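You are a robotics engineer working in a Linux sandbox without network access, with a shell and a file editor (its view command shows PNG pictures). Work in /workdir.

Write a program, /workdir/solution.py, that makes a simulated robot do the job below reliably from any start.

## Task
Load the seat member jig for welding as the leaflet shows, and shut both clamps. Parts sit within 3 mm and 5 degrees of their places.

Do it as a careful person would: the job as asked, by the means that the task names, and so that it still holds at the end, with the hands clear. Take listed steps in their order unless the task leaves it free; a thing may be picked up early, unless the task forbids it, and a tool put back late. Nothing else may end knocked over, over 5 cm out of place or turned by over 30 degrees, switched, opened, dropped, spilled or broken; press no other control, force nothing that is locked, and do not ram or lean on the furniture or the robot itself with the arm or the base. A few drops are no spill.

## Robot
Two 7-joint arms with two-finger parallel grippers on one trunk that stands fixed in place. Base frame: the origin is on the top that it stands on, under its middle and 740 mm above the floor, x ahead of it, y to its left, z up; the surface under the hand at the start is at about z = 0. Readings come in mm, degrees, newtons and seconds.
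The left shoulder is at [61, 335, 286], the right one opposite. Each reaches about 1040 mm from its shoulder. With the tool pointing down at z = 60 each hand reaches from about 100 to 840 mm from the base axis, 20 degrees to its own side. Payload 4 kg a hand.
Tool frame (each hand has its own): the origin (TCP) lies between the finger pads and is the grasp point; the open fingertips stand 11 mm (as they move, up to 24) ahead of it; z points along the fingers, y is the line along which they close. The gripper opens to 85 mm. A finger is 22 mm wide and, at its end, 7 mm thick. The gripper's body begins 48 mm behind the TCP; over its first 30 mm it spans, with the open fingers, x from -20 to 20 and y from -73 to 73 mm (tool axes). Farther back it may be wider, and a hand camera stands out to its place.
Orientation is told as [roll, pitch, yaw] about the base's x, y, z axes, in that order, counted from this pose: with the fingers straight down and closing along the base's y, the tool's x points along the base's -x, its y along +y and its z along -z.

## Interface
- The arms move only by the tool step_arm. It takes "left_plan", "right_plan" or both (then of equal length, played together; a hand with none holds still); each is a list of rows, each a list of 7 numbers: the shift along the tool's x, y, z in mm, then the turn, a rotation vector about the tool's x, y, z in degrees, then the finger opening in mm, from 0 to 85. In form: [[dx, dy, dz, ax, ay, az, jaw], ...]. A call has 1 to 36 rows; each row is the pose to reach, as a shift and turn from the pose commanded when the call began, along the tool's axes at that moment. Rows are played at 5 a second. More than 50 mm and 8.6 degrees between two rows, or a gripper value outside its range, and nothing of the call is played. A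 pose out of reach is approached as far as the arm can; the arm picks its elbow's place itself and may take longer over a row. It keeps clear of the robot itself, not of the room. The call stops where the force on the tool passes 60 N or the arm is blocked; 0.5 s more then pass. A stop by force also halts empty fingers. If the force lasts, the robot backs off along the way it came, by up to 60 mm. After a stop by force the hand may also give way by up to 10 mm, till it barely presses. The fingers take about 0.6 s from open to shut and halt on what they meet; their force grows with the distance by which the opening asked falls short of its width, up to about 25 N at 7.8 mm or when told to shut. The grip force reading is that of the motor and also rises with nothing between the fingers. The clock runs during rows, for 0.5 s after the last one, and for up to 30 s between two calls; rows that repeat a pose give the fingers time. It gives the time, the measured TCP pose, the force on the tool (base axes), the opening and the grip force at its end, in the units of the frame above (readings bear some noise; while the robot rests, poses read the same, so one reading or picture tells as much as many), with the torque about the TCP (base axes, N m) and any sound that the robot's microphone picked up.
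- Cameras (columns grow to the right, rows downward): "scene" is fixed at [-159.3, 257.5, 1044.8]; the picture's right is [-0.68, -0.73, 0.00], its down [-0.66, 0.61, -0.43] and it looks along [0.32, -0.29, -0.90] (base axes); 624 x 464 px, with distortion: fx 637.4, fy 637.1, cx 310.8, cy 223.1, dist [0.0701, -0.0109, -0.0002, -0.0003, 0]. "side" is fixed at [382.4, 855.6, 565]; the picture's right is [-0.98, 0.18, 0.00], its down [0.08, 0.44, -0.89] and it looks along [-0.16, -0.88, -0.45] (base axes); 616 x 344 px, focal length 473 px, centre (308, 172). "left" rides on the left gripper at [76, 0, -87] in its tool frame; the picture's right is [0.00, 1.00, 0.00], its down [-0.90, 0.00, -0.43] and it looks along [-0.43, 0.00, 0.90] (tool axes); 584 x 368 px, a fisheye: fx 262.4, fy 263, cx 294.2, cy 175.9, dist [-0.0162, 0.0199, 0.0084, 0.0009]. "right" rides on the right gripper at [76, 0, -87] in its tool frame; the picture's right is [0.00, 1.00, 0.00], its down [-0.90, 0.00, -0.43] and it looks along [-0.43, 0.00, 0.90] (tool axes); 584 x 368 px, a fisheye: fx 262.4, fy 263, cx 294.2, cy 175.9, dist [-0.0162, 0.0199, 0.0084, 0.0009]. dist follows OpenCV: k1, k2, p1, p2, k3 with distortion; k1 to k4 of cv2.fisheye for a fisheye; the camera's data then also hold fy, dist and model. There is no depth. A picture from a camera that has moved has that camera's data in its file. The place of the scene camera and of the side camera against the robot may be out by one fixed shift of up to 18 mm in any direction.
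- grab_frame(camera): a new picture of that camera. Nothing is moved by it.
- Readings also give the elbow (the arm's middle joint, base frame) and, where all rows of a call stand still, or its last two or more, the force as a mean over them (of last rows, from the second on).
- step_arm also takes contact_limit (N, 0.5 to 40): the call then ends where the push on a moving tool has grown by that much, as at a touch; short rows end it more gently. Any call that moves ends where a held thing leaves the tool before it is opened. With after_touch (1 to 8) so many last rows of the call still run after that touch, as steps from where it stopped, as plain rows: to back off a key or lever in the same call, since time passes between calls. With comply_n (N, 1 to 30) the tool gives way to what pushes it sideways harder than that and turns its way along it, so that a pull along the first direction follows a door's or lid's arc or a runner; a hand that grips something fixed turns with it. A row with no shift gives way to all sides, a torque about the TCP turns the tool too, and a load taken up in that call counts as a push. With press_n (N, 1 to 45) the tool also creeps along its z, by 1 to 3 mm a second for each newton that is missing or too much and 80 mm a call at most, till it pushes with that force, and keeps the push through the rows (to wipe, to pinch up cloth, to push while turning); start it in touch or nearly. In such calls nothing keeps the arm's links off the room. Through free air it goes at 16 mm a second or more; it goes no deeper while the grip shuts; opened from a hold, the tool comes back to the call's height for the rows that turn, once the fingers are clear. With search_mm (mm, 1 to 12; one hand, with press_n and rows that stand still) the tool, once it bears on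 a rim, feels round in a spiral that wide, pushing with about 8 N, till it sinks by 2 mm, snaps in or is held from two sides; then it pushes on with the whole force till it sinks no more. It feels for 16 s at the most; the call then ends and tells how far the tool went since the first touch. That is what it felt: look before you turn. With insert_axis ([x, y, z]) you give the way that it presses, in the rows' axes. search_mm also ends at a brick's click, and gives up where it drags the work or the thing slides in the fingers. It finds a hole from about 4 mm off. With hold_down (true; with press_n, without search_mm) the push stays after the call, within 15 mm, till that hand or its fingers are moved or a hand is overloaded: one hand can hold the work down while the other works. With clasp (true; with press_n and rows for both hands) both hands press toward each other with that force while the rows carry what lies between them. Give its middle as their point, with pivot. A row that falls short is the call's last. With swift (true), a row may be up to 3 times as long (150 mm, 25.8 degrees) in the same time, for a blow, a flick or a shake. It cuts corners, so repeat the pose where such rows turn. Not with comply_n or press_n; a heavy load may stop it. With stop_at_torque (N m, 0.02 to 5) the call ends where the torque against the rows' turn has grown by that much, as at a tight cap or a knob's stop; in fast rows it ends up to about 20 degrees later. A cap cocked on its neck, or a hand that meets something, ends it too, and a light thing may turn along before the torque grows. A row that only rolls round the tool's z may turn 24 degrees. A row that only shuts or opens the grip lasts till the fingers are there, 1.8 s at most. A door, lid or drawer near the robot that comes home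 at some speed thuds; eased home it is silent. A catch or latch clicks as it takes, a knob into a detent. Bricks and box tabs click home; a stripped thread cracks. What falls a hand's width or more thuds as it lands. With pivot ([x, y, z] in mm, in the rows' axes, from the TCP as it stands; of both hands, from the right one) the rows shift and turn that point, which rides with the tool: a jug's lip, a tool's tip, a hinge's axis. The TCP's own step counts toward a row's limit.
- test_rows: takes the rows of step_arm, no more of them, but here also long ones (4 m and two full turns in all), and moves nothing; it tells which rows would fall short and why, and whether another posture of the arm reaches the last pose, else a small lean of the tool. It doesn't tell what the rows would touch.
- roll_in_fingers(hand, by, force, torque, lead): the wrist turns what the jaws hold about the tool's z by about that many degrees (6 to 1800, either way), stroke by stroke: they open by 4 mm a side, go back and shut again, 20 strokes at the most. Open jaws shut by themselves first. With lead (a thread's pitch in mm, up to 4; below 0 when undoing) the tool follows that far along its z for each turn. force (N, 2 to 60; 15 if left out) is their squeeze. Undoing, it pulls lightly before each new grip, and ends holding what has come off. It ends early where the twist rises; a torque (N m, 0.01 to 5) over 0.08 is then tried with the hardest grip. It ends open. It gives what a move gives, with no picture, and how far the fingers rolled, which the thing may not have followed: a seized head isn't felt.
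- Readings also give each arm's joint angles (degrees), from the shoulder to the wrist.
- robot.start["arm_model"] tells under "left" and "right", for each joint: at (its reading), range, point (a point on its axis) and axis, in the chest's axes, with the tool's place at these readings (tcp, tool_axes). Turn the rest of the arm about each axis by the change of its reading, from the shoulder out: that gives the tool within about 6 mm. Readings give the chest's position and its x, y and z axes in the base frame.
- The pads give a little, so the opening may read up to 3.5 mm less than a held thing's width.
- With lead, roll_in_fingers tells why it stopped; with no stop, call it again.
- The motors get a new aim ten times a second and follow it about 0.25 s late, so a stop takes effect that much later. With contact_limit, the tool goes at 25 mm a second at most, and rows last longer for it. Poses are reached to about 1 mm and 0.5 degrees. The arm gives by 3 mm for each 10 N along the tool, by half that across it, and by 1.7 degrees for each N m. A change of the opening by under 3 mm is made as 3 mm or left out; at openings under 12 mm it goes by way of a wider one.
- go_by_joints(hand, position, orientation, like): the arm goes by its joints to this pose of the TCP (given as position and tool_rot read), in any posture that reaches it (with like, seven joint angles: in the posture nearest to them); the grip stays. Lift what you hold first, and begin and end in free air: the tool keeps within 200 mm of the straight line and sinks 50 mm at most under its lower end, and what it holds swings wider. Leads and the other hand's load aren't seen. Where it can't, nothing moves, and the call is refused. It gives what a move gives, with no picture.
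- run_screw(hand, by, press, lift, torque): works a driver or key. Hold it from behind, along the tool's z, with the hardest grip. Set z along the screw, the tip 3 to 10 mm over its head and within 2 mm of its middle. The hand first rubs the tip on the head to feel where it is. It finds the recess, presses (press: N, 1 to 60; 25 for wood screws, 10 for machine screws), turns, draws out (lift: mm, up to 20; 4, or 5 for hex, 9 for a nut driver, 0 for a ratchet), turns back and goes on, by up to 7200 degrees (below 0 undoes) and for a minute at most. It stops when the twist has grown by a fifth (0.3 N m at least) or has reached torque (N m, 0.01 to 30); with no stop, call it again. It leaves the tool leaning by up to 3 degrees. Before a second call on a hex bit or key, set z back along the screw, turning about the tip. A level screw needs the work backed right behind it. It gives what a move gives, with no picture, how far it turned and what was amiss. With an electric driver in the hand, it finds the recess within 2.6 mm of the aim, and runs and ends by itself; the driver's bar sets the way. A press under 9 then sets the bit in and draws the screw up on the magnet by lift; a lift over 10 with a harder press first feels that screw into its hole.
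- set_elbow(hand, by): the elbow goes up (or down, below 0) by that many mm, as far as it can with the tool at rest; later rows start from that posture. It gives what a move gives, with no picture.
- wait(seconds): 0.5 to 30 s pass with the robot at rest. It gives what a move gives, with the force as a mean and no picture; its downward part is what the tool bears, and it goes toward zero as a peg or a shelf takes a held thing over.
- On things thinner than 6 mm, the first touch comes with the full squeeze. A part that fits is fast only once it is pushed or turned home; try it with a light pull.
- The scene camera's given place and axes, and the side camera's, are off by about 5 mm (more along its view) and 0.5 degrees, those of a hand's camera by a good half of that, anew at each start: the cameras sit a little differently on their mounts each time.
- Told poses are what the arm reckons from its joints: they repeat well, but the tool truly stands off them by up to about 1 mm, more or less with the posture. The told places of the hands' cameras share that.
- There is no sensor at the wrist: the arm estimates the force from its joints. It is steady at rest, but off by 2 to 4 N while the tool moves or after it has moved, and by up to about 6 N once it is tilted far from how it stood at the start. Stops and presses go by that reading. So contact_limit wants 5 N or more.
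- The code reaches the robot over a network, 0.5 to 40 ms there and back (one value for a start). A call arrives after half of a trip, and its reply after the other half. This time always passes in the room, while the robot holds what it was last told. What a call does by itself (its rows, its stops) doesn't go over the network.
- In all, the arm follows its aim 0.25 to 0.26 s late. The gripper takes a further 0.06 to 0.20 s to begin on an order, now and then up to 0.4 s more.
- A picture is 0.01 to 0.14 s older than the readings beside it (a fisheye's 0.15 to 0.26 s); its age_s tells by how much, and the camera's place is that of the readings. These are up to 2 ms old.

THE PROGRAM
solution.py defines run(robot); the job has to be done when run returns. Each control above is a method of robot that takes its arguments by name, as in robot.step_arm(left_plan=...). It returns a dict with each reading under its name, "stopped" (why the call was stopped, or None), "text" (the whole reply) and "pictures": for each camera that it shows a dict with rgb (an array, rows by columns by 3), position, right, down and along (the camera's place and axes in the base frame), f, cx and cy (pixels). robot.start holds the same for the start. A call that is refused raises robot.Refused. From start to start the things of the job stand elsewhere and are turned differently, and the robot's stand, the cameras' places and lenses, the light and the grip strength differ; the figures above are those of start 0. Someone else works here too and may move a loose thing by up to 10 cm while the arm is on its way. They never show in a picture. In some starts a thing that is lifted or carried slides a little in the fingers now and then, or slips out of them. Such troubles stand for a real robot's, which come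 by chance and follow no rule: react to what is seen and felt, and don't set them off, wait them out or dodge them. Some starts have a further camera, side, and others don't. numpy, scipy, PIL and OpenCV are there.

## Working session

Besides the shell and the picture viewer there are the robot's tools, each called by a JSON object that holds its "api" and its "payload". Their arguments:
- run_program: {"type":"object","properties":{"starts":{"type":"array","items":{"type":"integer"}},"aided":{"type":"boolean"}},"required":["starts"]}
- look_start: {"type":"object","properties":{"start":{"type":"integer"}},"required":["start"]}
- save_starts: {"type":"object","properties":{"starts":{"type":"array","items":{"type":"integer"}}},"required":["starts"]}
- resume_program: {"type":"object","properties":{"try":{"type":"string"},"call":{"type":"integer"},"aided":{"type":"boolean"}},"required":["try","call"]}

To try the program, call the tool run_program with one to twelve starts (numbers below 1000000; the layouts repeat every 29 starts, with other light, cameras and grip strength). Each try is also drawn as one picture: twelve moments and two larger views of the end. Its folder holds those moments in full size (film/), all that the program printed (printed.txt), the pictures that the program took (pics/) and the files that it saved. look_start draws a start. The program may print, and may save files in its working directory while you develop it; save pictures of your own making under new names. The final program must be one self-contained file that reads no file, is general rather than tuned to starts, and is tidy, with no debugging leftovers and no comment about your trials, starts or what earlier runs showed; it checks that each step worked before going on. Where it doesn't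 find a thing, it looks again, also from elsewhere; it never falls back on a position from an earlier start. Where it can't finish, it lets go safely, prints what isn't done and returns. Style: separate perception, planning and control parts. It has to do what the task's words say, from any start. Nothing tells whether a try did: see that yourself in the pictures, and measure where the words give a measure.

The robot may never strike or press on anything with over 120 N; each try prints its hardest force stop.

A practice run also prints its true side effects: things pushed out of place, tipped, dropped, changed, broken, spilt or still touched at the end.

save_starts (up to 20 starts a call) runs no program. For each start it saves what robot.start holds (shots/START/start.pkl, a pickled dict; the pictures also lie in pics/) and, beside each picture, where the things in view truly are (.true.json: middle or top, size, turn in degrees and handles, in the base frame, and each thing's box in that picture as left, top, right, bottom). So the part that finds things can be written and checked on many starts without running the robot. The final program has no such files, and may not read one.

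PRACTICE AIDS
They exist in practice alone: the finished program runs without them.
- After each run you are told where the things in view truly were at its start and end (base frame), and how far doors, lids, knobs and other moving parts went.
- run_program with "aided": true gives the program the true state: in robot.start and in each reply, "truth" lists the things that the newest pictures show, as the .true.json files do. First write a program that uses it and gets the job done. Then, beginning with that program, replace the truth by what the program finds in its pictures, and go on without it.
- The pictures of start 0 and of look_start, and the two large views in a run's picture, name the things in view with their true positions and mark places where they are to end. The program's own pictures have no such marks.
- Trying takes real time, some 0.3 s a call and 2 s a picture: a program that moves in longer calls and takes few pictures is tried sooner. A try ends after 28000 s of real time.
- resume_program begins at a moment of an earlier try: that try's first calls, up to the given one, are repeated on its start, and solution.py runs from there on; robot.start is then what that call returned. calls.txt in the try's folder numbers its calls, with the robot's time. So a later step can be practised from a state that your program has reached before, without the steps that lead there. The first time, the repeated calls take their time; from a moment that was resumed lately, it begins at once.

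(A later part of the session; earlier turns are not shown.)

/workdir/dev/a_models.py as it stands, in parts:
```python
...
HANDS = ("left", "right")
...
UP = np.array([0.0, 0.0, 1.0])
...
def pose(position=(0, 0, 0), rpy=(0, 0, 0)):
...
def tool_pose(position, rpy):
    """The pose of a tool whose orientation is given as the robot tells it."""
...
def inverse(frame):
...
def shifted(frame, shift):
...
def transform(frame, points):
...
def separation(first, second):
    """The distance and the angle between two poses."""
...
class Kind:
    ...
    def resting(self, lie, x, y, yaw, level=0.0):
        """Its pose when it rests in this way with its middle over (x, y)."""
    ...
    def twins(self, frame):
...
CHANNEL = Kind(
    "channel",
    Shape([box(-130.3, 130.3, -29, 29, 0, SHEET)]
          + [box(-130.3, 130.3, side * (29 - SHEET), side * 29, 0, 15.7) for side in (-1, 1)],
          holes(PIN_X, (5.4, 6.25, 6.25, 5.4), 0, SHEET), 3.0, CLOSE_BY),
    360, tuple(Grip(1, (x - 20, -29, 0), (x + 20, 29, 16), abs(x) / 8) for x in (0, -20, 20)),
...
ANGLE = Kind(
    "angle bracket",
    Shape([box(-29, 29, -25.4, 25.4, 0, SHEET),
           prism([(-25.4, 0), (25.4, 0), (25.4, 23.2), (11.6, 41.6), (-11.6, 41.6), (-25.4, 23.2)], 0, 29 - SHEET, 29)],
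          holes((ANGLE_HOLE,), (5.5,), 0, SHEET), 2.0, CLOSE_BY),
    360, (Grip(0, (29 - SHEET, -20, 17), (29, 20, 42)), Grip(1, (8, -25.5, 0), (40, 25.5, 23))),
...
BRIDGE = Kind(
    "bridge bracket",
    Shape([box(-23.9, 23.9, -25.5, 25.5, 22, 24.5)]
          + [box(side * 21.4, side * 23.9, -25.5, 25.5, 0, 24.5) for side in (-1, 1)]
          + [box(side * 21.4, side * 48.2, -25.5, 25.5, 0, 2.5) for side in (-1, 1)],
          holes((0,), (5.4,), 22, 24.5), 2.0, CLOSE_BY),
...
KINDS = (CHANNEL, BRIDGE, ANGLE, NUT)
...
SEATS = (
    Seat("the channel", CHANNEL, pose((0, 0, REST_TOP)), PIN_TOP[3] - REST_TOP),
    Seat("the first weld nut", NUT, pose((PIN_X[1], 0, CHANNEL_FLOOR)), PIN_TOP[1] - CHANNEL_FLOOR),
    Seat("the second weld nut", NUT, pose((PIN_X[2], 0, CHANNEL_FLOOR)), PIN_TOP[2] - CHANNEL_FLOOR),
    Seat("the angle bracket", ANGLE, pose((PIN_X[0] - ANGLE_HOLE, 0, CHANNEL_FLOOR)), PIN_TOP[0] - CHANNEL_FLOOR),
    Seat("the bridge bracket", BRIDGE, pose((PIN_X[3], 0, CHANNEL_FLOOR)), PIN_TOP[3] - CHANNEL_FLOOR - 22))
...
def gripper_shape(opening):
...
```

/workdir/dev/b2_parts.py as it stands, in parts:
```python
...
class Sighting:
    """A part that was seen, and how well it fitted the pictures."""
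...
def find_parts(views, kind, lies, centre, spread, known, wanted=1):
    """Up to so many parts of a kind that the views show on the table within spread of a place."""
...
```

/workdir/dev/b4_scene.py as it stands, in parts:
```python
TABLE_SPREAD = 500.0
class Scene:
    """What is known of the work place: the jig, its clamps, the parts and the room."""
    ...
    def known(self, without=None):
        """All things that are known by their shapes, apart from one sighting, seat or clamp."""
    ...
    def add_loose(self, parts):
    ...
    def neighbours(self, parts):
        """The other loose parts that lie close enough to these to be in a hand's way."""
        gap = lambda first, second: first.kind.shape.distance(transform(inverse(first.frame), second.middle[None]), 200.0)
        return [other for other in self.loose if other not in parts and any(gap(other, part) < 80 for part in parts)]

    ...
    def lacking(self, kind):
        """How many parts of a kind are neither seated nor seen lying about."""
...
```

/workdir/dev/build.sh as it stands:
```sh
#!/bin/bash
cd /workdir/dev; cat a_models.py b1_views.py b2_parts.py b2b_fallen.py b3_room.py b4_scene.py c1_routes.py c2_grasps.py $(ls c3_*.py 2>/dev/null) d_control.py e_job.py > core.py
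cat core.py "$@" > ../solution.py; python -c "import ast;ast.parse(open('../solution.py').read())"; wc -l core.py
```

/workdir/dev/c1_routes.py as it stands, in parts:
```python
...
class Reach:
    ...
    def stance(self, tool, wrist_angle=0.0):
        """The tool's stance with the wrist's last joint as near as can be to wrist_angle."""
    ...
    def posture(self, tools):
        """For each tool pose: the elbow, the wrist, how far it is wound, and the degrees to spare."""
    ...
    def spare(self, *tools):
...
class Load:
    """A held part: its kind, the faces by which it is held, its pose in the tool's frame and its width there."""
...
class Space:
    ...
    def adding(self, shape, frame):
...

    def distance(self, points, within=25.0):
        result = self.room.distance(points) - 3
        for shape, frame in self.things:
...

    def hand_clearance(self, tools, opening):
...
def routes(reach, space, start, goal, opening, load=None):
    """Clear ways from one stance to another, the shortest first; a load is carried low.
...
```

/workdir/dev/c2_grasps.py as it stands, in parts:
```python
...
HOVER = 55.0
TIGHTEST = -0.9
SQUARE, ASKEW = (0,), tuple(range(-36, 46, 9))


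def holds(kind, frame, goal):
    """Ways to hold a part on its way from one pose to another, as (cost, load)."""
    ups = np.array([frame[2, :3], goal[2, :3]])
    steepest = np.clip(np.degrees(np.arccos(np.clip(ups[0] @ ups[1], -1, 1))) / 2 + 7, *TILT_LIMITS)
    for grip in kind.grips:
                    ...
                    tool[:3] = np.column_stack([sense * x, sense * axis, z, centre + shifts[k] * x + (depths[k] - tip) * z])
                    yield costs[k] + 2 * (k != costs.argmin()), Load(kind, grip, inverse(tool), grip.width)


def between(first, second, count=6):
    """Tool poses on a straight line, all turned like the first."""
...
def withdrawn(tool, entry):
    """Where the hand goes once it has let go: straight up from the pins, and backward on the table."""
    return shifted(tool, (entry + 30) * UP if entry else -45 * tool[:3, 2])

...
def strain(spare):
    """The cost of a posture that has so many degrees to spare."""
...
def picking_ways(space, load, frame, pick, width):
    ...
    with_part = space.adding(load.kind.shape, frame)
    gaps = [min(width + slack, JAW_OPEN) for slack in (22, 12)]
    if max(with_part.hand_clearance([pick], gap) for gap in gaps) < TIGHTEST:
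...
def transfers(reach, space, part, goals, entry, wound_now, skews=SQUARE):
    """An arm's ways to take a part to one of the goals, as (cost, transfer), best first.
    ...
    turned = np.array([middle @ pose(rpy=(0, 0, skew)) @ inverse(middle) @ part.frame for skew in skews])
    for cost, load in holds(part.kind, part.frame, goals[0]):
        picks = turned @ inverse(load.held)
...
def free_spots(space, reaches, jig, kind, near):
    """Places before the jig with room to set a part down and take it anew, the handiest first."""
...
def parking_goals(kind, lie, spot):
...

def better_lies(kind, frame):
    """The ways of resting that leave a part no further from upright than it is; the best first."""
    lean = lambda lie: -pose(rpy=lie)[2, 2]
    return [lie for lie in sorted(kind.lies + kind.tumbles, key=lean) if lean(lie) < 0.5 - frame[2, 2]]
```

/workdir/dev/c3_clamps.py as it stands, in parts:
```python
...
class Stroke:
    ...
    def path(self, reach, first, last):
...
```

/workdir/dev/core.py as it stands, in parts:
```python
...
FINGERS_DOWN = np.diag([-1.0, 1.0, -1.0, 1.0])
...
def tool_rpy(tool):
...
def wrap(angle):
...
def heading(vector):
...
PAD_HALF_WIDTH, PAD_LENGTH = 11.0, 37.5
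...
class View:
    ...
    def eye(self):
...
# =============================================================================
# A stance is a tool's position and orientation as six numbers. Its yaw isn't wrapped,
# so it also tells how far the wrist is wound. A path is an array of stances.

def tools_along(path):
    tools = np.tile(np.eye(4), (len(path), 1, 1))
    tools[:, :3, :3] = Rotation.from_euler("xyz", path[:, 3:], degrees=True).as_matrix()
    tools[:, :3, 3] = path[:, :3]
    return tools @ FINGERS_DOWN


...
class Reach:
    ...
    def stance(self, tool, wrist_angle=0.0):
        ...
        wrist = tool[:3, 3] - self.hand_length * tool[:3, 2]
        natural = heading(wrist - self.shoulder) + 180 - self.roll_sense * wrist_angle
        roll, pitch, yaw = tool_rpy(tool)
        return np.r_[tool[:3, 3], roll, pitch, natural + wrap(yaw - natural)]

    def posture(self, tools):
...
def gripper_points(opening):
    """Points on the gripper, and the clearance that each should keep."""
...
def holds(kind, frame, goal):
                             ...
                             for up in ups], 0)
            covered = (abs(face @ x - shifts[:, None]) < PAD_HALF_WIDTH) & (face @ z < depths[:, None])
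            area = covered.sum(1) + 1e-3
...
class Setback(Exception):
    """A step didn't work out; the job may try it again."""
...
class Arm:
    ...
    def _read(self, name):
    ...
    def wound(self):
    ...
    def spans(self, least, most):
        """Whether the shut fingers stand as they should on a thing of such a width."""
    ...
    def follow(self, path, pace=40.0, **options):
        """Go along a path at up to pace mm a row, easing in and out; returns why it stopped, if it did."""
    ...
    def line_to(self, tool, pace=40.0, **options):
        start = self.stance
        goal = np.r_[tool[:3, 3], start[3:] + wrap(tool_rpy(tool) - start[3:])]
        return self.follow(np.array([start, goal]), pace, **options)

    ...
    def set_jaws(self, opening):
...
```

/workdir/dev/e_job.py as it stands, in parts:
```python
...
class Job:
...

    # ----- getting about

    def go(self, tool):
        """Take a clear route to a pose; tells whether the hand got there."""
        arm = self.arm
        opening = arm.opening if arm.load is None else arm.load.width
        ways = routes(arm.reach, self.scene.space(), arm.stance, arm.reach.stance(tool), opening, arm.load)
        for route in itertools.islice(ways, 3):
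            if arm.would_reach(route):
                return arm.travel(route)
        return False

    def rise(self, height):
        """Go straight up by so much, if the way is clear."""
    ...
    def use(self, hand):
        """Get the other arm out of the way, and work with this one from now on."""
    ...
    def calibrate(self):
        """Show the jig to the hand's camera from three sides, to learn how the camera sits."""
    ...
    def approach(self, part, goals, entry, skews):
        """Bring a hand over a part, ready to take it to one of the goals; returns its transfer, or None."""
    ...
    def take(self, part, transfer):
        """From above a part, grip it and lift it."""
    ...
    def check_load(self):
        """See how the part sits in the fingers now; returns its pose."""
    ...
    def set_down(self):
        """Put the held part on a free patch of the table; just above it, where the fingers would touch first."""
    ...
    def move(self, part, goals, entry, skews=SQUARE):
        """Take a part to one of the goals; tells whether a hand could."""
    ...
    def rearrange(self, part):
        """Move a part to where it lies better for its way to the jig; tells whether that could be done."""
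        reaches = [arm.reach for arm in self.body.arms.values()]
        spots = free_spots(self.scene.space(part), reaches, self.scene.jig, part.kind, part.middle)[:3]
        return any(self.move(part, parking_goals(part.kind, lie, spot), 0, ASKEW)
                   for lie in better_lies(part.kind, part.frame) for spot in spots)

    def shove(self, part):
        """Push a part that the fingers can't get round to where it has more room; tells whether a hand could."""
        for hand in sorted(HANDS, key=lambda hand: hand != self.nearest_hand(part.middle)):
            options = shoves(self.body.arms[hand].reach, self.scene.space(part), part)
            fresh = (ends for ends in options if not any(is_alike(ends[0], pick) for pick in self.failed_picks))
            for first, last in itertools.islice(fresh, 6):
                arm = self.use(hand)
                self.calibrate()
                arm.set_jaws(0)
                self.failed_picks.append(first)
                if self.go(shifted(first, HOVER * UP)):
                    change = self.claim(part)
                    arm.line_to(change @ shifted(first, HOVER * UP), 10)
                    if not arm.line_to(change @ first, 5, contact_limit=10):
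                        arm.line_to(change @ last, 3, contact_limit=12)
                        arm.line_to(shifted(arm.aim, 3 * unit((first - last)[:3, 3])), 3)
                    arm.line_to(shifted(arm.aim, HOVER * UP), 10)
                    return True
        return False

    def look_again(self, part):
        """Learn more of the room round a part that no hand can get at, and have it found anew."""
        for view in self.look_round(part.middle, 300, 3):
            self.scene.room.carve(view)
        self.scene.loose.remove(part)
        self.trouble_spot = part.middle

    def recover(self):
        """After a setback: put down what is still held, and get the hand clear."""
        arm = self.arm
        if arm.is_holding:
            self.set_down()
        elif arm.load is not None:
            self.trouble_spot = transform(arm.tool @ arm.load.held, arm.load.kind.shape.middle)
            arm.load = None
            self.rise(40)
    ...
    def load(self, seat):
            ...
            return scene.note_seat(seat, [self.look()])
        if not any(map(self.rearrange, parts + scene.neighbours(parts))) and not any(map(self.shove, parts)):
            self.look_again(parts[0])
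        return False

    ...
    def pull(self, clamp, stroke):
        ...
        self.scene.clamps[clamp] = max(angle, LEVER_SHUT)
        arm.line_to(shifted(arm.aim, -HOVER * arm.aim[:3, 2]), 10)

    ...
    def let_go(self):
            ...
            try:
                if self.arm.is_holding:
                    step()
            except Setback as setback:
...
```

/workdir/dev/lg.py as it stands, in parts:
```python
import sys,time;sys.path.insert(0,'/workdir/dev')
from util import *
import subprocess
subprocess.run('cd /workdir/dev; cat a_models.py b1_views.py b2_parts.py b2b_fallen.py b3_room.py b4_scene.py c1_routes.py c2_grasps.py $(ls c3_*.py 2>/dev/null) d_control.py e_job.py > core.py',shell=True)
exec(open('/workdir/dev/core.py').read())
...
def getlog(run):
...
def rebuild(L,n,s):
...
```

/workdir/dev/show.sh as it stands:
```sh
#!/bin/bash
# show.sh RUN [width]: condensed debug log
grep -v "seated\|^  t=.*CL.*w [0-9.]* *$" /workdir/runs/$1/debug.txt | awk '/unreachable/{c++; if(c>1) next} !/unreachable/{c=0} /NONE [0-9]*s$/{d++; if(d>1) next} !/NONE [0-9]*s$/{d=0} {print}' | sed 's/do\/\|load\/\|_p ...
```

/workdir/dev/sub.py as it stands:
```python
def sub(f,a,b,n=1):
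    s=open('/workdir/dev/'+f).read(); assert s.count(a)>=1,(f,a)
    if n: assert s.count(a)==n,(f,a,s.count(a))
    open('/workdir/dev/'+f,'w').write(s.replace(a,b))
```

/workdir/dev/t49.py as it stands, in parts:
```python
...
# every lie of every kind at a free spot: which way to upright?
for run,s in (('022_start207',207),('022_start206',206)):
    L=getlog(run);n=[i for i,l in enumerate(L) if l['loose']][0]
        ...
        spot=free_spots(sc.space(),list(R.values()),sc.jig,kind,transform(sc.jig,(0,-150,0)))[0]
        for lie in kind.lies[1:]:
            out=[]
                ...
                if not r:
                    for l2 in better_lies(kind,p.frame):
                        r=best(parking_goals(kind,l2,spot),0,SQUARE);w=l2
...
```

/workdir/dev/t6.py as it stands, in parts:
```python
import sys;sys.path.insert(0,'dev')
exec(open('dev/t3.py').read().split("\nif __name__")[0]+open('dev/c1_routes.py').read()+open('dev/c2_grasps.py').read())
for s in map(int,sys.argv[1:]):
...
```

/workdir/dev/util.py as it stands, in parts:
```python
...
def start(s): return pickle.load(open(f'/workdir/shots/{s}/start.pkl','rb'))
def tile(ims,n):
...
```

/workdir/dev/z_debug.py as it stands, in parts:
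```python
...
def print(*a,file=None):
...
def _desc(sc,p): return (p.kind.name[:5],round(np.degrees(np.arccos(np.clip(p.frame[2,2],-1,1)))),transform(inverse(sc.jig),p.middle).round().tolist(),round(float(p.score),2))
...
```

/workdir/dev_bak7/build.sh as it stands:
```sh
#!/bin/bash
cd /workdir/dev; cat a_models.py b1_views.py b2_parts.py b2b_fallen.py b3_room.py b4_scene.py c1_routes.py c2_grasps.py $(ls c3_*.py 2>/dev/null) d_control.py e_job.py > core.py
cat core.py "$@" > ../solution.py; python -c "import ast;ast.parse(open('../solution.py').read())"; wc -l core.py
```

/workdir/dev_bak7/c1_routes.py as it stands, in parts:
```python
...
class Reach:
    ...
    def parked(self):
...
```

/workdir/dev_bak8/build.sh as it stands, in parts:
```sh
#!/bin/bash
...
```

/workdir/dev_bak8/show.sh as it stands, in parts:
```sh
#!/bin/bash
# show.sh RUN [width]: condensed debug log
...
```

```bash
cd /workdir && cat > /tmp/p3.py <<'EOF'
import sys; sys.path.insert(0,'dev')
from sub import sub
sub('c2_grasps.py', '''def holds(kind, frame, goal):
    """Ways to hold a part on its way from one pose to another, as (cost, load)."""
    ups = np.array([frame[2, :3], goal[2, :3]])
    steepest =''', '''def up_in(frame):
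    """Which way is up in a thing's own axes."""
    return tuple(frame[2, :3].round(3))


@lru_cache(maxsize=None)
def holds(kind, up_before, up_after):
    """Ways to hold a part on its way from one way of resting to another, as (cost, load)."""
    ups, found = np.array([up_before, up_after]), []
    steepest =''')
sub('c2_grasps.py', '''                    yield costs[k] + 2 * (k != costs.argmin()), Load(kind, grip, inverse(tool), grip.width)
''', '''                    found.append((costs[k] + 2 * (k != costs.argmin()), Load(kind, grip, inverse(tool), grip.width)))
    return found
''')
sub('c2_grasps.py', 'holds(part.kind, part.frame, goals[0])', 'holds(part.kind, up_in(part.frame), up_in(goals[0]))')
sub('c2_grasps.py', '''def better_lies(kind, frame):
    """The ways of resting that leave a part no further from upright than it is; the best first."""
    lean = lambda lie: -pose(rpy=lie)[2, 2]
    return [lie for lie in sorted(kind.lies + kind.tumbles, key=lean) if lean(lie) < 0.5 - frame[2, 2]]
''', '''def uprightness(lie):
    return pose(rpy=lie)[2, 2]


def righter_lies(part):
    """The ways of putting a part down that leave it nearer to upright than it is; the best first."""
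    lies = sorted(part.kind.lies + part.kind.tumbles, key=uprightness, reverse=True)
    return [lie for lie in lies if uprightness(lie) > part.frame[2, 2] + 0.3]


def has_way_on(reaches, space, jig, part):
    """Whether a hand could take a part to its seat, or else turn it nearer to upright where it lies."""
    seat = next(seat for seat in SEATS if seat.kind is part.kind)
    aims = [(parking_goals(part.kind, lie, part.middle), 0) for lie in righter_lies(part)]
    return any(next(transfers(reach, space, part, goals, entry, 0.0), None)
               for goals, entry in aims or [(part.kind.twins(jig @ seat.place), seat.entry)] for reach in reaches)


def halts(reaches, space, jig, part):
    """Where a part can be put so that it lies better for its way to the jig, as lists of goals; the best first."""
    kind, spots = part.kind, free_spots(space, reaches, jig, part.kind, part.middle)
    for lie, spot in itertools.product(righter_lies(part), spots[:3]):
        yield parking_goals(kind, lie, spot)
    for lie, spot in itertools.product(kind.lies, spots[:6]):
        goals = parking_goals(kind, lie, spot)
        if abs(uprightness(lie) - part.frame[2, 2]) < 0.5 and holds(kind, up_in(part.frame), up_in(goals[0])):
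            goals = [goal for goal in goals if sum(separation(goal, part.frame)) > 25
                     and has_way_on(reaches, space, jig, Sighting(kind, goal, 1.0))]
            if goals:
                yield goals


def backed_off(tool, distance):
    return shifted(tool, -distance * tool[:3, 2])


def meetings(giver, load):
    """Poses in the air between the arms in which a hand can hold out a part to the other one."""
    for tilt, ahead, spin in itertools.product((75, 85, 65), (420, 340, 500), (0, 180)):
        tool = tool_pose((ahead, 0, MEETING_HEIGHT), (0, tilt, 90 * giver.outward)) @ pose(rpy=(0, 0, spin))
        if giver.spare(tool, backed_off(tool, STANDOFF)) > 4:
            yield tool


def takeovers(taker, space, kind, frame):
    """An arm's ways to take a part that is held out upside down, as its load and its pose; the best first."""
    options = holds(kind, tuple(UP), tuple(UP))
    tools = np.array([frame @ inverse(load.held) for _, load in options])
    costs = np.array([cost for cost, _ in options]) + strain(taker.posture(tools)[3])
    costs += 20 * np.maximum(tools[:, 2, 2] + 0.2, 0)
    for k in np.argsort(costs)[:np.isfinite(costs).sum()]:
        load, way = options[k][1], between(tools[k], backed_off(tools[k], STANDOFF))
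        if taker.spare(*way) > 1 and min(space.hand_clearance(way, load.width + 22),
                                         space.hand_clearance(way[:1], load.width) + 2) > 1:
            yield load, tools[k]
''')
sub('c2_grasps.py', '''SQUARE, ASKEW =''', '''MEETING_HEIGHT, STANDOFF = 430.0, 80.0
SQUARE, ASKEW =''')
sub('c2_grasps.py', '''    return shifted(tool, (entry + 30) * UP if entry else -45 * tool[:3, 2])''','''    return shifted(tool, (entry + 30) * UP) if entry else backed_off(tool, 45)''')
sub('e_job.py', '''        arm.line_to(shifted(arm.aim, -HOVER * arm.aim[:3, 2]), 10)''','''        arm.line_to(backed_off(arm.aim, HOVER), 10)''')
sub('e_job.py', '''    # ----- getting about

    def go(self, tool):
        """Take a clear route to a pose; tells whether the hand got there."""
        arm = self.arm
        opening = arm.opening if arm.load is None else arm.load.width
        ways = routes(arm.reach, self.scene.space(), arm.stance, arm.reach.stance(tool), opening, arm.load)
''', '''    # ----- getting about

    @property
    def other(self):
        return next(arm for arm in self.body.arms.values() if arm is not self.arm)

    def go(self, tool):
        """Take a clear route to a pose; tells whether the hand got there."""
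        arm, other = self.arm, self.other
        space = self.scene.space().adding_hand(other.tool, other.width, other.load)
        opening = arm.opening if arm.load is None else arm.load.width
        ways = routes(arm.reach, space, arm.stance, arm.reach.stance(tool), opening, arm.load)
''')
sub('c1_routes.py', '''    def distance(self, points, within=25.0):
        result = self.room''', '''    def adding_hand(self, tool, opening, load):
        space = self.adding(gripper_shape(round(opening)), tool)
        return space if load is None else space.adding(load.kind.shape, tool @ load.held)

    def distance(self, points, within=25.0):
        result = self.room''')
sub('e_job.py', '''        reaches = [arm.reach for arm in self.body.arms.values()]
        spots = free_spots(self.scene.space(part), reaches, self.scene.jig, part.kind, part.middle)[:3]
        return any(self.move(part, parking_goals(part.kind, lie, spot), 0, ASKEW)
                   for lie in better_lies(part.kind, part.frame) for spot in spots)
''', '''        reaches = [arm.reach for arm in self.body.arms.values()]
        options = halts(reaches, self.scene.space(part), self.scene.jig, part)
        return any(self.move(part, goals, 0, ASKEW) for goals in options)

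    def turn_over(self, part):
        """Pass a part that lies on its back from hand to hand and put it down; tells whether a hand could take it."""
        if part.frame[2, 2] > -0.5:
            return False
        for hand in set(HANDS) - self.calibrated:
            self.use(hand)
            self.calibrate()
        transfer = self.approach(part, [shifted(part.frame, 100 * UP)], 0, SQUARE)
        if transfer is not None:
            self.take(part, transfer)
            self.hold_out()
            self.take_over()
            self.set_down()
        return transfer is not None

    def hold_out(self):
        """Bring the held part to where the other hand can take it."""
        arm, load = self.arm, self.arm.load
        for tool in meetings(arm.reach, load):
            space = self.scene.space().adding_hand(tool, load.width, load)
            if any(takeovers(self.other.reach, space, load.kind, tool @ load.held)) and self.go(tool):
                return
        raise Setback(f"the hands can't meet to turn the {load.kind.name} over")

    def take_over(self):
        """Have the other hand take the part that is held out; the first one lets go once it is gripped."""
        giver, taker, frame = self.arm, self.other, self.check_load()
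        space = self.scene.space().adding_hand(giver.tool, giver.width, giver.load)
        self.parked.discard(taker.hand)
        self.arm = taker
        for load, tool in itertools.islice(takeovers(taker.reach, space, giver.load.kind, frame), 8):
            taker.opening = load.width + 22
            if self.go(backed_off(tool, STANDOFF)):
                if not taker.line_to(tool, 5, contact_limit=8):
                    taker.set_jaws(0)
                    if taker.spans(load.width, load.width):
                        giver.set_jaws(giver.load.width + 16)
                        giver.load, taker.load = None, load
                        giver.line_to(backed_off(giver.aim, STANDOFF), 10)
                        self.use(taker.hand)
                        return
                    taker.set_jaws(load.width + 22)
                taker.line_to(backed_off(tool, STANDOFF), 10)
        raise Setback(f"the other hand didn't get hold of the {giver.load.kind.name}")
''')
sub('e_job.py', '''        arm = self.arm
        if arm.is_holding:
            self.set_down()
''', '''        arm = self.arm if self.other.load is None else self.use(self.other.hand)
        if arm.is_holding:
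            self.set_down()
''')
sub('e_job.py', '''        if not any(map(self.rearrange, parts + scene.neighbours(parts))) and not any(map(self.shove, parts)):
            self.look_again(parts[0])
''', '''        remedies = ((self.rearrange, parts), (self.turn_over, parts), (self.rearrange, scene.neighbours(parts)),
                    (self.shove, parts))
        if not any(remedy(part) for remedy, chosen in remedies for part in chosen):
            self.look_again(parts[0])
''')
sub('e_job.py', '''                if self.arm.is_holding:
                    step()''', '''                if self.arm.is_holding or self.other.is_holding:
                    step()''')
sub('b4_scene.py', 'gap(other, part) < 80', 'gap(other, part) < 60')
EOF
python /tmp/p3.py; grep -n "backed_off" dev/c3_clamps.py; cat > dev/t50.py <<'EOF'
import sys;sys.path.insert(0,'/workdir/dev')
from lg import *
for run,s in (('022_start207',207),('022_start206',206)):
    L=getlog(run);n=[i for i,l in enumerate(L) if l['loose']][0]
    sc,R=rebuild(L,n,s);sc.loose=[]
    for kind,lie in ((CHANNEL,(180,0,0)),(BRIDGE,(180,0,0)),(ANGLE,(0,-144.5,0))):
        f=kind.resting(lie,0,0,0);H=sorted(holds(kind,up_in(f),up_in(f)),key=lambda h:h[0])
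        for c,load in H[:1]+H[6:7]:
          for g,t in (HANDS,HANDS[::-1]):
            t0=time.time();out='NONE';M=list(meetings(R[g],load))
            for k,tool in enumerate(M):
                sp=sc.space().adding_hand(tool,load.width,load)
                r=next(takeovers(R[t],sp,kind,tool@load.held),None)
                if r:
                    out=f"#{k}/{len(M)} giver {tool[:3,3]} z{tool[:3,2]} wound {R[g].posture(tool[None])[2:]} | taker ax{r[0].grip.axis} in part {inverse(r[0].held)[:3,3]} z{r[1][:3,2]} {np.ravel(R[t].posture(r[1][None])[2:])}";break
            print(s,kind.name[:5],g,inverse(load.held)[:3,3],out.replace('array',''),f'{time.time()-t0:.0f}s',flush=True)
    break
EOF
python dev/t50.py
```

```text
20:    def backed_off(self, angle):
36:        tools = [stroke.backed_off(start)] + [stroke.tool(angle) for angle in angles] + [stroke.backed_off(0)]
207 chann left [ 0.    0.   -5.59] NONE 45s
207 chann right [ 0.    0.   -5.59] NONE 44s
207 chann left [ 1.54  0.   -6.63] NONE 43s
207 chann right [ 1.54  0.   -6.63] NONE 44s
207 bridg left [ 0.   -0.    1.48] #0/18 giver [420.   0. 430.] z[-0.   -0.97 -0.26] wound (([123.87]), ([31.95])) | taker ax1 in part [-0.    0.   22.94] z[0.   0.97 0.26] [113.71   8.86] 1s
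207 bridg right [ 0.   -0.    1.48] #2/18 giver [340.   0. 430.] z[-0.    0.97 -0.26] wound (([-126.51]), ([19.44])) | taker ax1 in part [-0.    0.   22.94] z[ 0.   -0.97  0.26] [76.59  5.85] 4s
207 bridg left [0.   1.42 0.45] #1/18 giver [420.   0. 430.] z[-0.   -0.97 -0.26] wound (([-56.13]), ([31.95])) | taker ax1 in part [-0.    0.   22.94] z[0.   0.99 0.16] [119.24  14.3 ] 2s
207 bridg right [0.   1.42 0.45] #1/18 giver [420.   0. 430.] z[-0.    0.97 -0.26] wound (([56.1]), ([31.94])) | taker ax1 in part [-0.    0.   22.94] z[ 0.   -0.99  0.16] [-119.27   14.32] 2s
207 angle left [26.57  0.    7.96] #0/18 giver [420.   0. 430.] z[-0.   -0.97 -0.26] wound (([123.87]), ([31.95])) | taker ax0 in part [27.65  0.   43.03] z[ 0.    0.93 -0.36] [-25.36  32.62] 0s
207 angle right [26.57  0.    7.96] #0/18 giver [420.   0. 430.] z[-0.    0.97 -0.26] wound (([-123.9]), ([31.94])) | taker ax0 in part [27.65  0.   43.03] z[-0.   -0.93 -0.36] [25.33 32.64] 0s
207 angle left [30.1   0.    3.11] #0/18 giver [420.   0. 430.] z[-0.   -0.97 -0.26] wound (([123.87]), ([31.95])) | taker ax0 in part [27.65  0.   43.03] z[ 0.    0.93 -0.36] [-25.91  31.94] 0s
207 angle right [30.1   0.    3.11] #0/18 giver [420.   0. 430.] z[-0.    0.97 -0.26] wound (([-123.9]), ([31.94])) | taker ax0 in part [27.65  0.   43.03] z[-0.   -0.93 -0.36] [25.88 31.96] 0s
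```

```bash
cd /workdir && cat > /tmp/p4.py <<'EOF'
import sys,re; sys.path.insert(0,'dev')
from sub import sub
s=open('dev/c2_grasps.py').read()
s=s[:s.index('def meetings(')]+'''def free_holds(load):
    """The ways to hold a part from its upper side that stay clear of a hand that has it as this load."""
    in_the_way = gripper_shape(round(load.width))
    for cost, other in holds(load.kind, tuple(UP), tuple(UP)):
        tool = load.held @ inverse(other.held)
        points = [transform(backed_off(tool, distance), gripper_points(round(other.width + slack))[0])
                  for distance, slack in ((0, 0), (0, FINGER_SLACK), (10, FINGER_SLACK), (20, FINGER_SLACK))]
        if in_the_way.distance(np.vstack(points)).min() > 2.5:
            yield cost, other


def takeovers(taker, options, frame):
    """An arm's ways to take a part in the air by one of these holds, as (cost, load, pose), best first."""
    ways = []
    for cost, load in options:
        tool = frame @ inverse(load.held)
        ways.append((cost + strain(taker.spare(tool, backed_off(tool, STANDOFF))) + 30 * max(tool[2, 2], 0), load, tool))
    return sorted((way for way in ways if np.isfinite(way[0])), key=lambda way: way[0])


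def meetings(giver, taker, load):
    """Poses between the arms in which a hand can hold out its load to the other one, the best first."""
    options, ranked = sorted(free_holds(load), key=lambda option: option[0])[:30], []
    for tilt, ahead, spin in itertools.product((75, 86), (360, 420, 480), (0, 180)):
        tool = tool_pose((ahead, 0, MEETING_HEIGHT), (0, tilt, 90 * giver.outward)) @ pose(rpy=(0, 0, spin))
        extra = strain(giver.spare(tool, backed_off(tool, STANDOFF))) + abs(giver.posture(tool[None])[2][0]) / 100
        ranked += [(cost + extra, tool) for cost, _, _ in takeovers(taker, options, tool @ load.held)[:1]]
    return [tool for cost, tool in sorted(ranked, key=lambda option: option[0]) if np.isfinite(cost)]
'''
open('dev/c2_grasps.py','w').write(s)
sub('c2_grasps.py','MEETING_HEIGHT, STANDOFF = 430.0, 80.0\n','FINGER_SLACK = 22.0\nMEETING_HEIGHT, STANDOFF = 430.0, 80.0\n')
sub('c2_grasps.py','for slack in (22, 12)]','for slack in (FINGER_SLACK, 12)]')
sub('e_job.py','''            self.hold_out()
            self.take_over()
''','''            if not any(map(self.go, meetings(self.arm.reach, self.other.reach, self.arm.load))):
                raise Setback(f"the hands can't meet to turn the {part.kind.name} over")
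            self.take_over()
''')
s=open('dev/e_job.py').read()
s=s[:s.index('    def hold_out')]+s[s.index('    def take_over'):]
open('dev/e_job.py','w').write(s)
sub('e_job.py','''        space = self.scene.space().adding_hand(giver.tool, giver.width, giver.load)
        self.parked.discard''','''        self.parked.discard''')
sub('e_job.py','''        for load, tool in itertools.islice(takeovers(taker.reach, space, giver.load.kind, frame), 8):
            taker.opening = load.width + 22
''','''        for _, load, tool in takeovers(taker.reach, free_holds(giver.load), frame)[:8]:
            taker.opening = load.width + FINGER_SLACK
''')
sub('e_job.py','taker.set_jaws(load.width + 22)','taker.set_jaws(load.width + FINGER_SLACK)')
sub('e_job.py','giver.set_jaws(giver.load.width + 16)','giver.set_jaws(giver.load.width + FINGER_SLACK)')
s=open('dev/t50.py').read()
s=s[:s.index("            t0=time")]+'''            t0=time.time();out='NONE';M=meetings(R[g],R[t],load)
            if M:
                tool=M[0];r=takeovers(R[t],free_holds(load),tool@load.held)[0]
                out=f"{len(M)} giver {tool[:3,3]} z{tool[:3,2]} {np.ravel(R[g].posture(tool[None])[2:])} | taker c{r[0]:.0f} ax{r[1].grip.axis} in part {inverse(r[1].held)[:3,3]} z{r[2][:3,2]} {np.ravel(R[t].posture(r[2][None])[2:])}"
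            print(s,kind.name[:5],g,inverse(load.held)[:3,3],out,f'{time.time()-t0:.0f}s',flush=True)
    break
'''
open('dev/t50.py','w').write(s)
EOF
python /tmp/p4.py; python dev/t50.py; sed -n 15,40p dev/c3_clamps.py
```

```text
207 chann left [ 0.    0.   -5.59] 12 giver [420.   0. 430.] z[-0.   -1.   -0.07] [-43.37  26.42] | taker c9 ax1 in part [24.5   0.   22.63] z[ 0.    1.   -0.03] [-143.94   19.06] 2s
207 chann right [ 0.    0.   -5.59] 12 giver [420.   0. 430.] z[-0.    1.   -0.07] [43.34 26.41] | taker c9 ax1 in part [24.5   0.   22.63] z[ 0.   -1.   -0.03] [143.91  19.09] 2s
207 chann left [ 1.54  0.   -6.63] 12 giver [360.   0. 430.] z[-0.   -1.   -0.07] [-39.6   16.34] | taker c9 ax1 in part [-26.     0.    21.59] z[ 0.    1.   -0.03] [31.09 13.2 ] 2s
207 chann right [ 1.54  0.   -6.63] 12 giver [360.   0. 430.] z[-0.    1.   -0.07] [39.56 16.33] | taker c9 ax1 in part [-26.     0.    21.59] z[ 0.   -1.   -0.03] [-31.12  13.21] 2s
207 bridg left [ 0.   -0.    1.48] 12 giver [420.   0. 430.] z[-0.   -1.   -0.07] [-43.37  26.42] | taker c9 ax1 in part [ 0.3   0.   23.98] z[0.1  0.99 0.07] [-57.97  17.48] 2s
207 bridg right [ 0.   -0.    1.48] 12 giver [420.   0. 430.] z[-0.    1.   -0.07] [43.34 26.41] | taker c9 ax1 in part [-0.3   0.   23.98] z[ 0.1  -0.99  0.07] [-122.06   17.49] 2s
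207 bridg left [0.   1.42 0.45] 12 giver [420.   0. 430.] z[-0.   -1.   -0.07] [-43.37  26.42] | taker c6 ax1 in part [-0.    0.   22.94] z[ 0.    1.   -0.03] [130.99  23.31] 2s
207 bridg right [0.   1.42 0.45] 12 giver [420.   0. 430.] z[-0.    1.   -0.07] [43.34 26.41] | taker c6 ax1 in part [-0.    0.   22.94] z[ 0.   -1.   -0.03] [48.98 23.33] 2s
207 angle left [26.57  0.    7.96] 6 giver [360.   0. 430.] z[-0.   -1.   -0.07] [-39.6   16.34] | taker c1 ax0 in part [27.65  0.   43.03] z[ 0.    0.85 -0.53] [-11.18  30.61] 2s
207 angle right [26.57  0.    7.96] 6 giver [360.   0. 430.] z[-0.    1.   -0.07] [39.56 16.33] | taker c1 ax0 in part [27.65  0.   43.03] z[-0.   -0.85 -0.53] [11.14 30.61] 2s
207 angle left [30.1   0.    3.11] 6 giver [360.   0. 430.] z[-0.   -1.   -0.07] [-39.6   16.34] | taker c1 ax0 in part [27.65  0.   43.03] z[ 0.    0.85 -0.53] [-11.8   30.43] 2s
207 angle right [30.1   0.    3.11] 6 giver [360.   0. 430.] z[-0.    1.   -0.07] [39.56 16.33] | taker c1 ax0 in part [27.65  0.   43.03] z[-0.   -0.85 -0.53] [11.76 30.44] 2s
        lean = np.interp(angle, (0, self.start), self.leans[::-1])
        tool = self.mount @ pose(rpy=(0, lean, 0)) @ pose(rpy=(0, 0, self.turn)) @ FINGERS_DOWN
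        tool[:3, 3] = transform(self.mount @ pose(rpy=(0, angle, 0)), HANDLE_GRIP * UP) - 11 * tool[:3, 2]
        return tool

    def backed_off(self, angle):
        tool = self.tool(angle)
        return shifted(tool, -HOVER * tool[:3, 2])

    def path(self, reach, first, last):
        angles = np.linspace(first, last, int(abs(first - last) / 4) + 2)
        path = np.array([reach.stance(self.tool(angle)) for angle in angles])
        path[:, 5] = np.unwrap(path[:, 5], period=360)
        return path


def strokes(reach, space, mount, start):
    """An arm's ways to swing a handle from this angle till it is shut, as (cost, stroke), best first."""
    options, angles = [], np.linspace(start, 0, 7)
    for first, last, turn in itertools.product(range(-40, 41, 10), range(-40, 41, 10), (0, 180)):
        stroke = Stroke(mount, start, (first, last), turn)
        tools = [stroke.backed_off(start)] + [stroke.tool(angle) for angle in angles] + [stroke.backed_off(0)]
        _, _, wound, spare = reach.posture(np.array(tools))
        if spare.min() > 1 and abs(np.diff(wound)).max() < 90:
            cost = (abs(first - 30) + abs(last) + max(0, last - first)) / 10 + max(0, 14 - spare.min()) / 3
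            options.append((cost + abs(wound).max() / 150, stroke, tools))
```

```bash
cd /workdir && cat > /tmp/p5.py <<'EOF'
import sys,re; sys.path.insert(0,'dev')
from sub import sub
sub('c2_grasps.py','''covered = (abs(face @ x - shifts[:, None]) < PAD_HALF_WIDTH) & (face @ z < depths[:, None])''',
'''covered = (abs(face @ x - shifts[:, None]) < PAD_HALF_WIDTH - 0.7) & (face @ z < depths[:, None] - 0.7)''')
sub('c1_routes.py','''# A stance is a tool's position and orientation as six numbers. Its yaw isn't wrapped,
# so it also tells how far the wrist is wound. A path is an array of stances.

def tools_along(path):
    tools = np.tile(np.eye(4), (len(path), 1, 1))
    tools[:, :3, :3] = Rotation.from_euler("xyz", path[:, 3:], degrees=True).as_matrix()
    tools[:, :3, 3] = path[:, :3]
    return tools @ FINGERS_DOWN
''','''# A stance is a tool's pose as six numbers: its position, how it leans from straight down
# about two level axes, and its yaw. The yaw isn't wrapped, so it also tells how far the
# wrist is wound. A path is an array of stances.

def stance_of(tool, yaw_near):
    turn = Rotation.from_matrix((tool @ FINGERS_DOWN)[:3, :3])
    yaw = 2 * heading(turn.as_quat()[[3, 2]])
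    lean = (Rotation.from_rotvec(-yaw * UP, degrees=True) * turn).as_rotvec(degrees=True)
    return np.r_[tool[:3, 3], lean[:2], yaw_near + wrap(yaw - yaw_near)]


def tools_along(path):
    yaws, leans = (Rotation.from_rotvec(path[:, 3:] * axes, degrees=True) for axes in (UP, 1 - UP))
    tools = np.tile(np.eye(4), (len(path), 1, 1))
    tools[:, :3, :3], tools[:, :3, 3] = (yaws * leans).as_matrix(), path[:, :3]
    return tools @ FINGERS_DOWN
''')
sub('c1_routes.py','''        natural = heading(wrist - self.shoulder) + 180 - self.roll_sense * wrist_angle
        roll, pitch, yaw = tool_rpy(tool)
        return np.r_[tool[:3, 3], roll, pitch, natural + wrap(yaw - natural)]
''','''        return stance_of(tool, heading(wrist - self.shoulder) + 180 - self.roll_sense * wrist_angle)
''')
sub('d_control.py','''        goal = np.r_[tool[:3, 3], start[3:] + wrap(tool_rpy(tool) - start[3:])]
        return self.follow(np.array([start, goal]), pace, **options)''','''        return self.follow(np.array([start, stance_of(tool, start[5])]), pace, **options)''')
sub('c3_clamps.py','''    def backed_off(self, angle):
        tool = self.tool(angle)
        return shifted(tool, -HOVER * tool[:3, 2])
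''','''    def hover(self, angle):
        return backed_off(self.tool(angle), HOVER)
''')
sub('c3_clamps.py','stroke.backed_off','stroke.hover',2)
sub('e_job.py','stroke.backed_off','stroke.hover')
EOF
python /tmp/p5.py; grep -n "tool_rpy" dev/core.py | head; sed -i 's/better_lies(kind,p.frame)/righter_lies(p)/; s/kind.lies\[1:\]/kind.lies/' dev/t49.py; python - <<'EOF'
import sys;sys.path.insert(0,'/workdir/dev')
from lg import *
for r in [(0,0,30),(0,40,-170),(20,0,100),(10,88,90),(170,86,-80)]:
    t=tool_pose((1,2,3),r);s=stance_of(t,0);print(r,s,separation(t,tools_along(s[None])[0]))
EOF
python dev/t49.py; grep -n "" runs/021_start111/calls.txt | awk -F'[ :]' 'NR>150 && NR<260' | cut -c1-90 | grep -n "grab" | head -30
```

```text
44:def tool_rpy(tool):
1179:        roll, pitch, yaw = tool_rpy(tool)
1864:        goal = np.r_[tool[:3, 3], start[3:] + wrap(tool_rpy(tool) - start[3:])]
1895:                       orientation=tool_rpy(tool).tolist(), like=self.reach.usual_joints(azimuth))
(0, 0, 30) [ 1.  2.  3.  0.  0. 30.] (np.float64(0.0), np.float64(0.0))
(0, 40, -170) [   1.    2.    3.    0.   40. -170.] (np.float64(0.0), np.float64(5.6062910212719385e-15))
(20, 0, 100) [  1.   2.   3.  20.   0. 100.] (np.float64(0.0), np.float64(7.006348347939423e-15))
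(10, 88, 90) [ 1.    2.    3.    0.53 88.03 80.34] (np.float64(0.0), np.float64(4.0284137813401894e-14))
(170, 86, -80) [  1.     2.     3.     1.14  93.93 110.72] (np.float64(0.0), np.float64(3.142307109499711e-14))
207 channe (0, 0, 0) seat c2 ax1 t0/0 | seat c3 ax1 t0/0 | seat c2 ax1 t0/0 | seat c1 ax1 t0/0
207 channe (180, 0, 0) NONE | NONE | NONE | NONE
207 channe (90, 0, 0) NONE | NONE | NONE | NONE
207 channe (-90, 0, 0) NONE | NONE | NONE | NONE
207 bridge (0, 0, 0) seat c4 ax0 t0/0 | seat c4 ax0 t0/0 | seat c4 ax0 t0/0 | seat c4 ax0 t0/0
207 bridge (180, 0, 0) NONE | NONE | NONE | NONE
207 bridge (90, 0, 0) NONE | seat c11 ax0 t42/48 | NONE | seat c12 ax0 t48/42
207 angle  (0, 0, 0) seat c2 ax0 t0/0 | seat c2 ax0 t0/0 | seat c1 ax0 t0/0 | seat c1 ax0 t0/0
207 angle  (0, 90, 0) (0, 40, 0) c17 ax1 t48/2 | (0, 40, 0) c22 ax1 t12/38 | (0, 40, 0) c20 ax1 t24/26 | (0, 40, 0) c20 ax1 t12/38
207 angle  (90, 0, 0) NONE | (0, 0, 0) c9 ax0 t48/42 | NONE | NONE
207 angle  (-90, 0, 0) seat c18 ax0 t54/36 | seat c21 ax0 t54/36 | NONE | seat c7 ax0 t42/48
207 angle  (0, -144.5, 0) NONE | NONE | NONE | NONE
207 weld n (0, 0, 0) seat c3 ax1 t0/0 | seat c3 ax0 t0/0 | seat c3 ax1 t0/0 | seat c3 ax0 t0/0
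207 weld n (90, 0, 0) seat c26 ax0 t42/48 | NONE | (0, 0, 0) c21 ax0 t36/54 | NONE
206 channe (0, 0, 0) seat c1 ax1 t0/0 | seat c2 ax1 t0/0 | seat c2 ax1 t0/0 | seat c2 ax1 t0/0
206 channe (180, 0, 0) NONE | NONE | NONE | NONE
206 channe (90, 0, 0) NONE | NONE | NONE | NONE
206 channe (-90, 0, 0) NONE | NONE | NONE | NONE
206 bridge (0, 0, 0) seat c1 ax0 t0/0 | seat c2 ax0 t0/0 | seat c1 ax0 t0/0 | seat c2 ax0 t0/0
206 bridge (180, 0, 0) (0, 60, 0) c23 ax1 t54/66 | (0, 60, 0) c19 ax1 t66/54 | (0, -60, 0) c23 ax1 t54/66 | (0, -60, 0) c19 ax1 t66/54
206 bridge (90, 0, 0) seat c8 ax0 t36/54 | seat c9 ax0 t36/54 | seat c7 ax0 t36/54 | (0, 0, 0) c7 ax0 t48/42
206 angle  (0, 0, 0) seat c1 ax0 t0/0 | seat c1 ax0 t0/0 | seat c2 ax0 t0/0 | seat c2 ax0 t0/0
206 angle  (0, 90, 0) (0, 40, 0) c20 ax1 t12/38 | (0, 40, 0) c17 ax1 t48/2 | (0, 40, 0) c17 ax1 t48/2 | (0, 40, 0) c17 ax1 t48/2
206 angle  (90, 0, 0) (0, 0, 0) c6 ax0 t42/48 | NONE | (0, 0, 0) c7 ax0 t42/48 | (0, 0, 0) c6 ax0 t36/54
206 angle  (-90, 0, 0) seat c7 ax0 t42/48 | seat c6 ax0 t36/54 | seat c7 ax0 t42/48 | NONE
206 angle  (0, -144.5, 0) (0, -50, 0) c10 ax1 t55/40 | (0, -50, 0) c10 ax1 t55/40 | NONE | (0, -50, 0) c11 ax1 t55/40
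206 weld n (0, 0, 0) seat c3 ax1 t0/0 | seat c3 ax0 t0/0 | seat c3 ax1 t0/0 | seat c3 ax0 t0/0
206 weld n (90, 0, 0) seat c19 ax0 t36/54 | seat c23 ax0 t36/54 | seat c18 ax0 t36/54 | NONE
4:154:154 337.8 s grab_frame
12:162:162 352.5 s grab_frame
17:167:167 358.0 s grab_frame
21:171:171 361.1 s grab_frame
25:175:175 394.8 s grab_frame
29:179:179 401.5 s grab_frame
34:184:184 406.4 s grab_frame
38:188:188 412.7 s grab_frame
42:192:192 447.2 s grab_frame
46:196:196 451.3 s grab_frame
51:201:201 461.9 s grab_frame
63:213:213 510.1 s grab_frame
68:218:218 517.1 s grab_frame
75:225:225 528.4 s grab_frame
84:234:234 541.4 s grab_frame
89:239:239 549.6 s grab_frame
93:243:243 564.8 s grab_frame
98:248:248 574.1 s grab_frame
102:252:252 578.6 s grab_frame
107:257:257 603.7 s grab_frame
```

```bash
cd /workdir && sed -n 196,203p runs/021_start111/calls.txt | cut -c1-100; python - <<'EOF'
import pickle
L=pickle.load(open('/workdir/runs/021_start111/log.pkl','rb'))
for n in range(40,50): print(n,L[n]['t'],L[n]['tag'],L[n]['width'])
EOF
cat > dev/z_lies.py <<'EOF'


def _all_lies(self, views):
    for kind in KINDS:
        self.add_loose(find_parts(views, kind, kind.lies, self.table_middle, TABLE_SPREAD, self.known(), self.lacking(kind)))
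    print('  loose:',[_desc(self,p) for p in self.loose])
Scene.find_laid_out=_all_lies
EOF
cat >> dev/z_debug.py <<'EOF'
_oto=Job.take_over
def _to(self):
    print('  take_over giver',self.arm.hand,self.arm.stance,self.arm._read('joint angles'));_oto(self);print('  taken',self.arm.hand,self.arm.stance,self.arm._read('joint angles'),self.arm.width,inverse(self.arm.load.held)[:3,3])
Job.take_over=_to
EOF
dev/build.sh z_debug.py z_lies.py
```

```text
196 451.3 s grab_frame
197 451.4 s test_rows
198 456.8 s step_arm
199 460.9 s step_arm
200 461.9 s wait
201 461.9 s grab_frame
202 482.4 s test_rows
203 487.7 s step_arm
40 510.1 do/load/rearrange/<genexpr>/move/take/claim 80.1
41 517.1 do/load/rearrange/<genexpr>/move/take 58.1
42 528.4 do/load/rearrange/<genexpr>/move/_dl/deliver/check_load 58.1
43 541.4 do/load/search/_si/sightings/look_round/look_at 65.6
44 549.6 do/load/search/_si/sightings/look_round/look_at 65.6
45 564.8 do/load/search/look_round/look_at 65.6
46 574.1 do/load/search/look_round/look_at 65.6
47 578.6 do/load/search/look_round/look_at 65.6
48 603.7 do/load/rearrange/<genexpr>/move/take/claim 80.3
49 610.7 do/load/rearrange/<genexpr>/move/take 58.1
2445 core.py
```

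{"api": "resume_program", "payload": {"try": "021_start111", "call": 233, "aided": true}}

```text
start 111: the program ran to its end; ended at 920 s after 135 calls; force stops 0; side effects: none; picture: runs/023_start111/film.png
truly, at the start (base frame, mm): pressed channel middle [158.0, -102.0, 8.0], turned -93.0 degrees; dark angle bracket middle [76.0, 99.0, 21.0], turned 158.0 degrees; gold bridge bracket middle [192.0, -393.0, 13.0], turned -114.0 degrees; large weld nut middle [336.0, 190.0, 5.0], turned -123.0 degrees; large weld nut middle [198.0, 263.0, 5.0], turned -104.0 degrees; leaflet middle [492.0, -81.0, 133.0], turned -95.0 degrees; yellow hold-down clamp middle [285.0, -309.0, 75.0], turned to 95.0 degrees (shut 0.0, open 95.0); red hold-down clamp middle [285.0, 110.0, 74.0], turned to 95.0 degrees (shut 0.0, open 95.0)
truly, at the end (base frame, mm): pressed channel middle [433.0, 121.0, 8.0], turned 67.0 degrees; dark angle bracket middle [76.0, 99.0, 21.0], turned 158.0 degrees; gold bridge bracket middle [192.0, -393.0, 13.0], turned -114.0 degrees; large weld nut middle [336.0, 190.0, 5.0], turned -123.0 degrees; large weld nut middle [198.0, 263.0, 5.0], turned -104.0 degrees; red hold-down clamp middle [285.0, 110.0, 74.0], turned to 95.0 degrees (shut 0.0, open 95.0); leaflet middle [537.0, -83.0, 133.0], turned -108.0 degrees; leaflet middle [464.0, 540.0, 133.0], turned -90.0 degrees; yellow hold-down clamp middle [285.0, -309.0, 75.0], turned to 95.0 degrees (shut 0.0, open 95.0)
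truly, parts that move: yellow hold-down clamp turns from 0 (shut) to 95 (open) degrees: 95 at the start, 95 to 95 on the way, 95 at the end; red hold-down clamp turns from 0 (shut) to 95 (open) degrees: 95 at the start, 95 to 95 on the way, 95 at the end
go_by_joints was refused: it found no way there; nothing moved
there is no room to put the channel down
there is no room to put the channel down
there is no room to put the channel down
there is no room to put the channel down
there is no room to put the channel down
there is no room to put the channel down
there is no room to put the channel down
there is no room to put the channel down
there is no room to put the channel down
there is no room to put the channel down
there is no room to put the channel down
loading the channel didn't work out
there is no room to put the channel down
Not done: loading the channel, loading the first weld nut, loading the second weld nut, loading the angle bracket, loading the bri
cpu 194
```

```bash
cd /workdir && dev/show.sh 023_start111 330 | head -24
```

```text
 loose: [('chann', 180, [61.0, -201.0, 8.0], 0.57), ('bridg', 0, [293.0, -93.0, 12.0], 0.76), ('angle', 0, [-199.0, -209.0, 21.0], 0.74), ('weld ', 0, [-291.0, 50.0, 4.0], 0.75), ('weld ', 0, [-365.0, -88.0, 4.0], 0.7)]
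 approach channel entry 45 goal tilt 0 NONE 0s
 approach channel entry 0 goal tilt 180 left axis 1 skew 0 gap 80.0 [ 0. -0. 120.] [ 0. -0. 120.] 1s
 #15 confirm channel [-0.4 -1.2 -0. -0. -0. -0. ] 0.7
 #16 gripped channel [-0. 0.2 -0. 0. 0. 0.1] true-est [-0.4 -2.1 -0. ] tilt 180 support 0.81
 take_over giver left [360.1 0. 430.1 -0. 86. 89.9] [-136.1 -21.7 -124. 125.1 88.4 -107.2 -40.6]
 #17 held channel change [-0.4 0.2 0.2 -0. -1.5 0.1] support 0.71 true-est [ 0.2 -0.4 2.6] tilt 94
 SHORT turn_over/_to/take_over/use/untangle/go/travel left [405.9 42. 380. ] [ 0. 0. 140.2] [7.6 0.6] [-103.9 -31.1 -106.4 69.7 149.9 -98.9 -150. ] ["left joints allow a turn about the tool's z of: [340.0, -40.0]"]
go_by_joints was refused: it found no way there; nothing moved
 t=727 recover/use/untangle/_un/untangle left ['hand', 'position', 'orientation', 'like'] [350.8 19.3 458.7] [-24.5 25.4 65.4] F [ 4.9 -0.1 4.2] w 81.2 stopped (right hand): the held thing left the tool
 untangled left [-104.5 -31.5 -106.4 69.3 149.2 -99.2 -150.6] -> [-51.3 -16.4 -60.3 93.2 135.8 -77. -78. ]
 unreachable recover/use/go left [173. 640. 380. 0. 0. 250.] 20 1 is at the shoulder); short by 16.0 mm and 3.0 degrees; another posture of the arm reaches the last [-51. -16. -60. 93. 136. -77. -78.]
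 #18 held channel change [-3.2 -0.2 -5.6 -0. 14.9 0.2] support 0.55 true-est [-0.2 -0.3 -0.7] tilt 79
there is no room to put the channel down
 #19 held channel change [ 0.1 -0.2 -0.4 -0.1 1.2 -0.4] support 0.73 true-est [-0.2 -0.4 -0.4] tilt 79
there is no room to put the channel down
 #20 held channel change [ 0.1 0. -0.2 -0. -0.1 0. ] support 0.75 true-est [-0.1 -0.1 -0.3] tilt 79
there is no room to put the channel down
 #21 held channel change [ 0.1 0. -0.1 -0. -0.1 -0. ] support 0.75 true-est [-0.2 0.1 -0.2] tilt 79
there is no room to put the channel down
 #22 held channel change [ 0. 0.1 -0.1 0. -0. 0. ] support 0.76 true-est [-0.1 0.2 -0.2] tilt 79
there is no room to put the channel down
 #23 held channel change [ 0. -0. -0.1 -0. -0. -0. ] support 0.74 true-est [-0. 0.2 -0.2] tilt 79
there is no room to put the channel down
```

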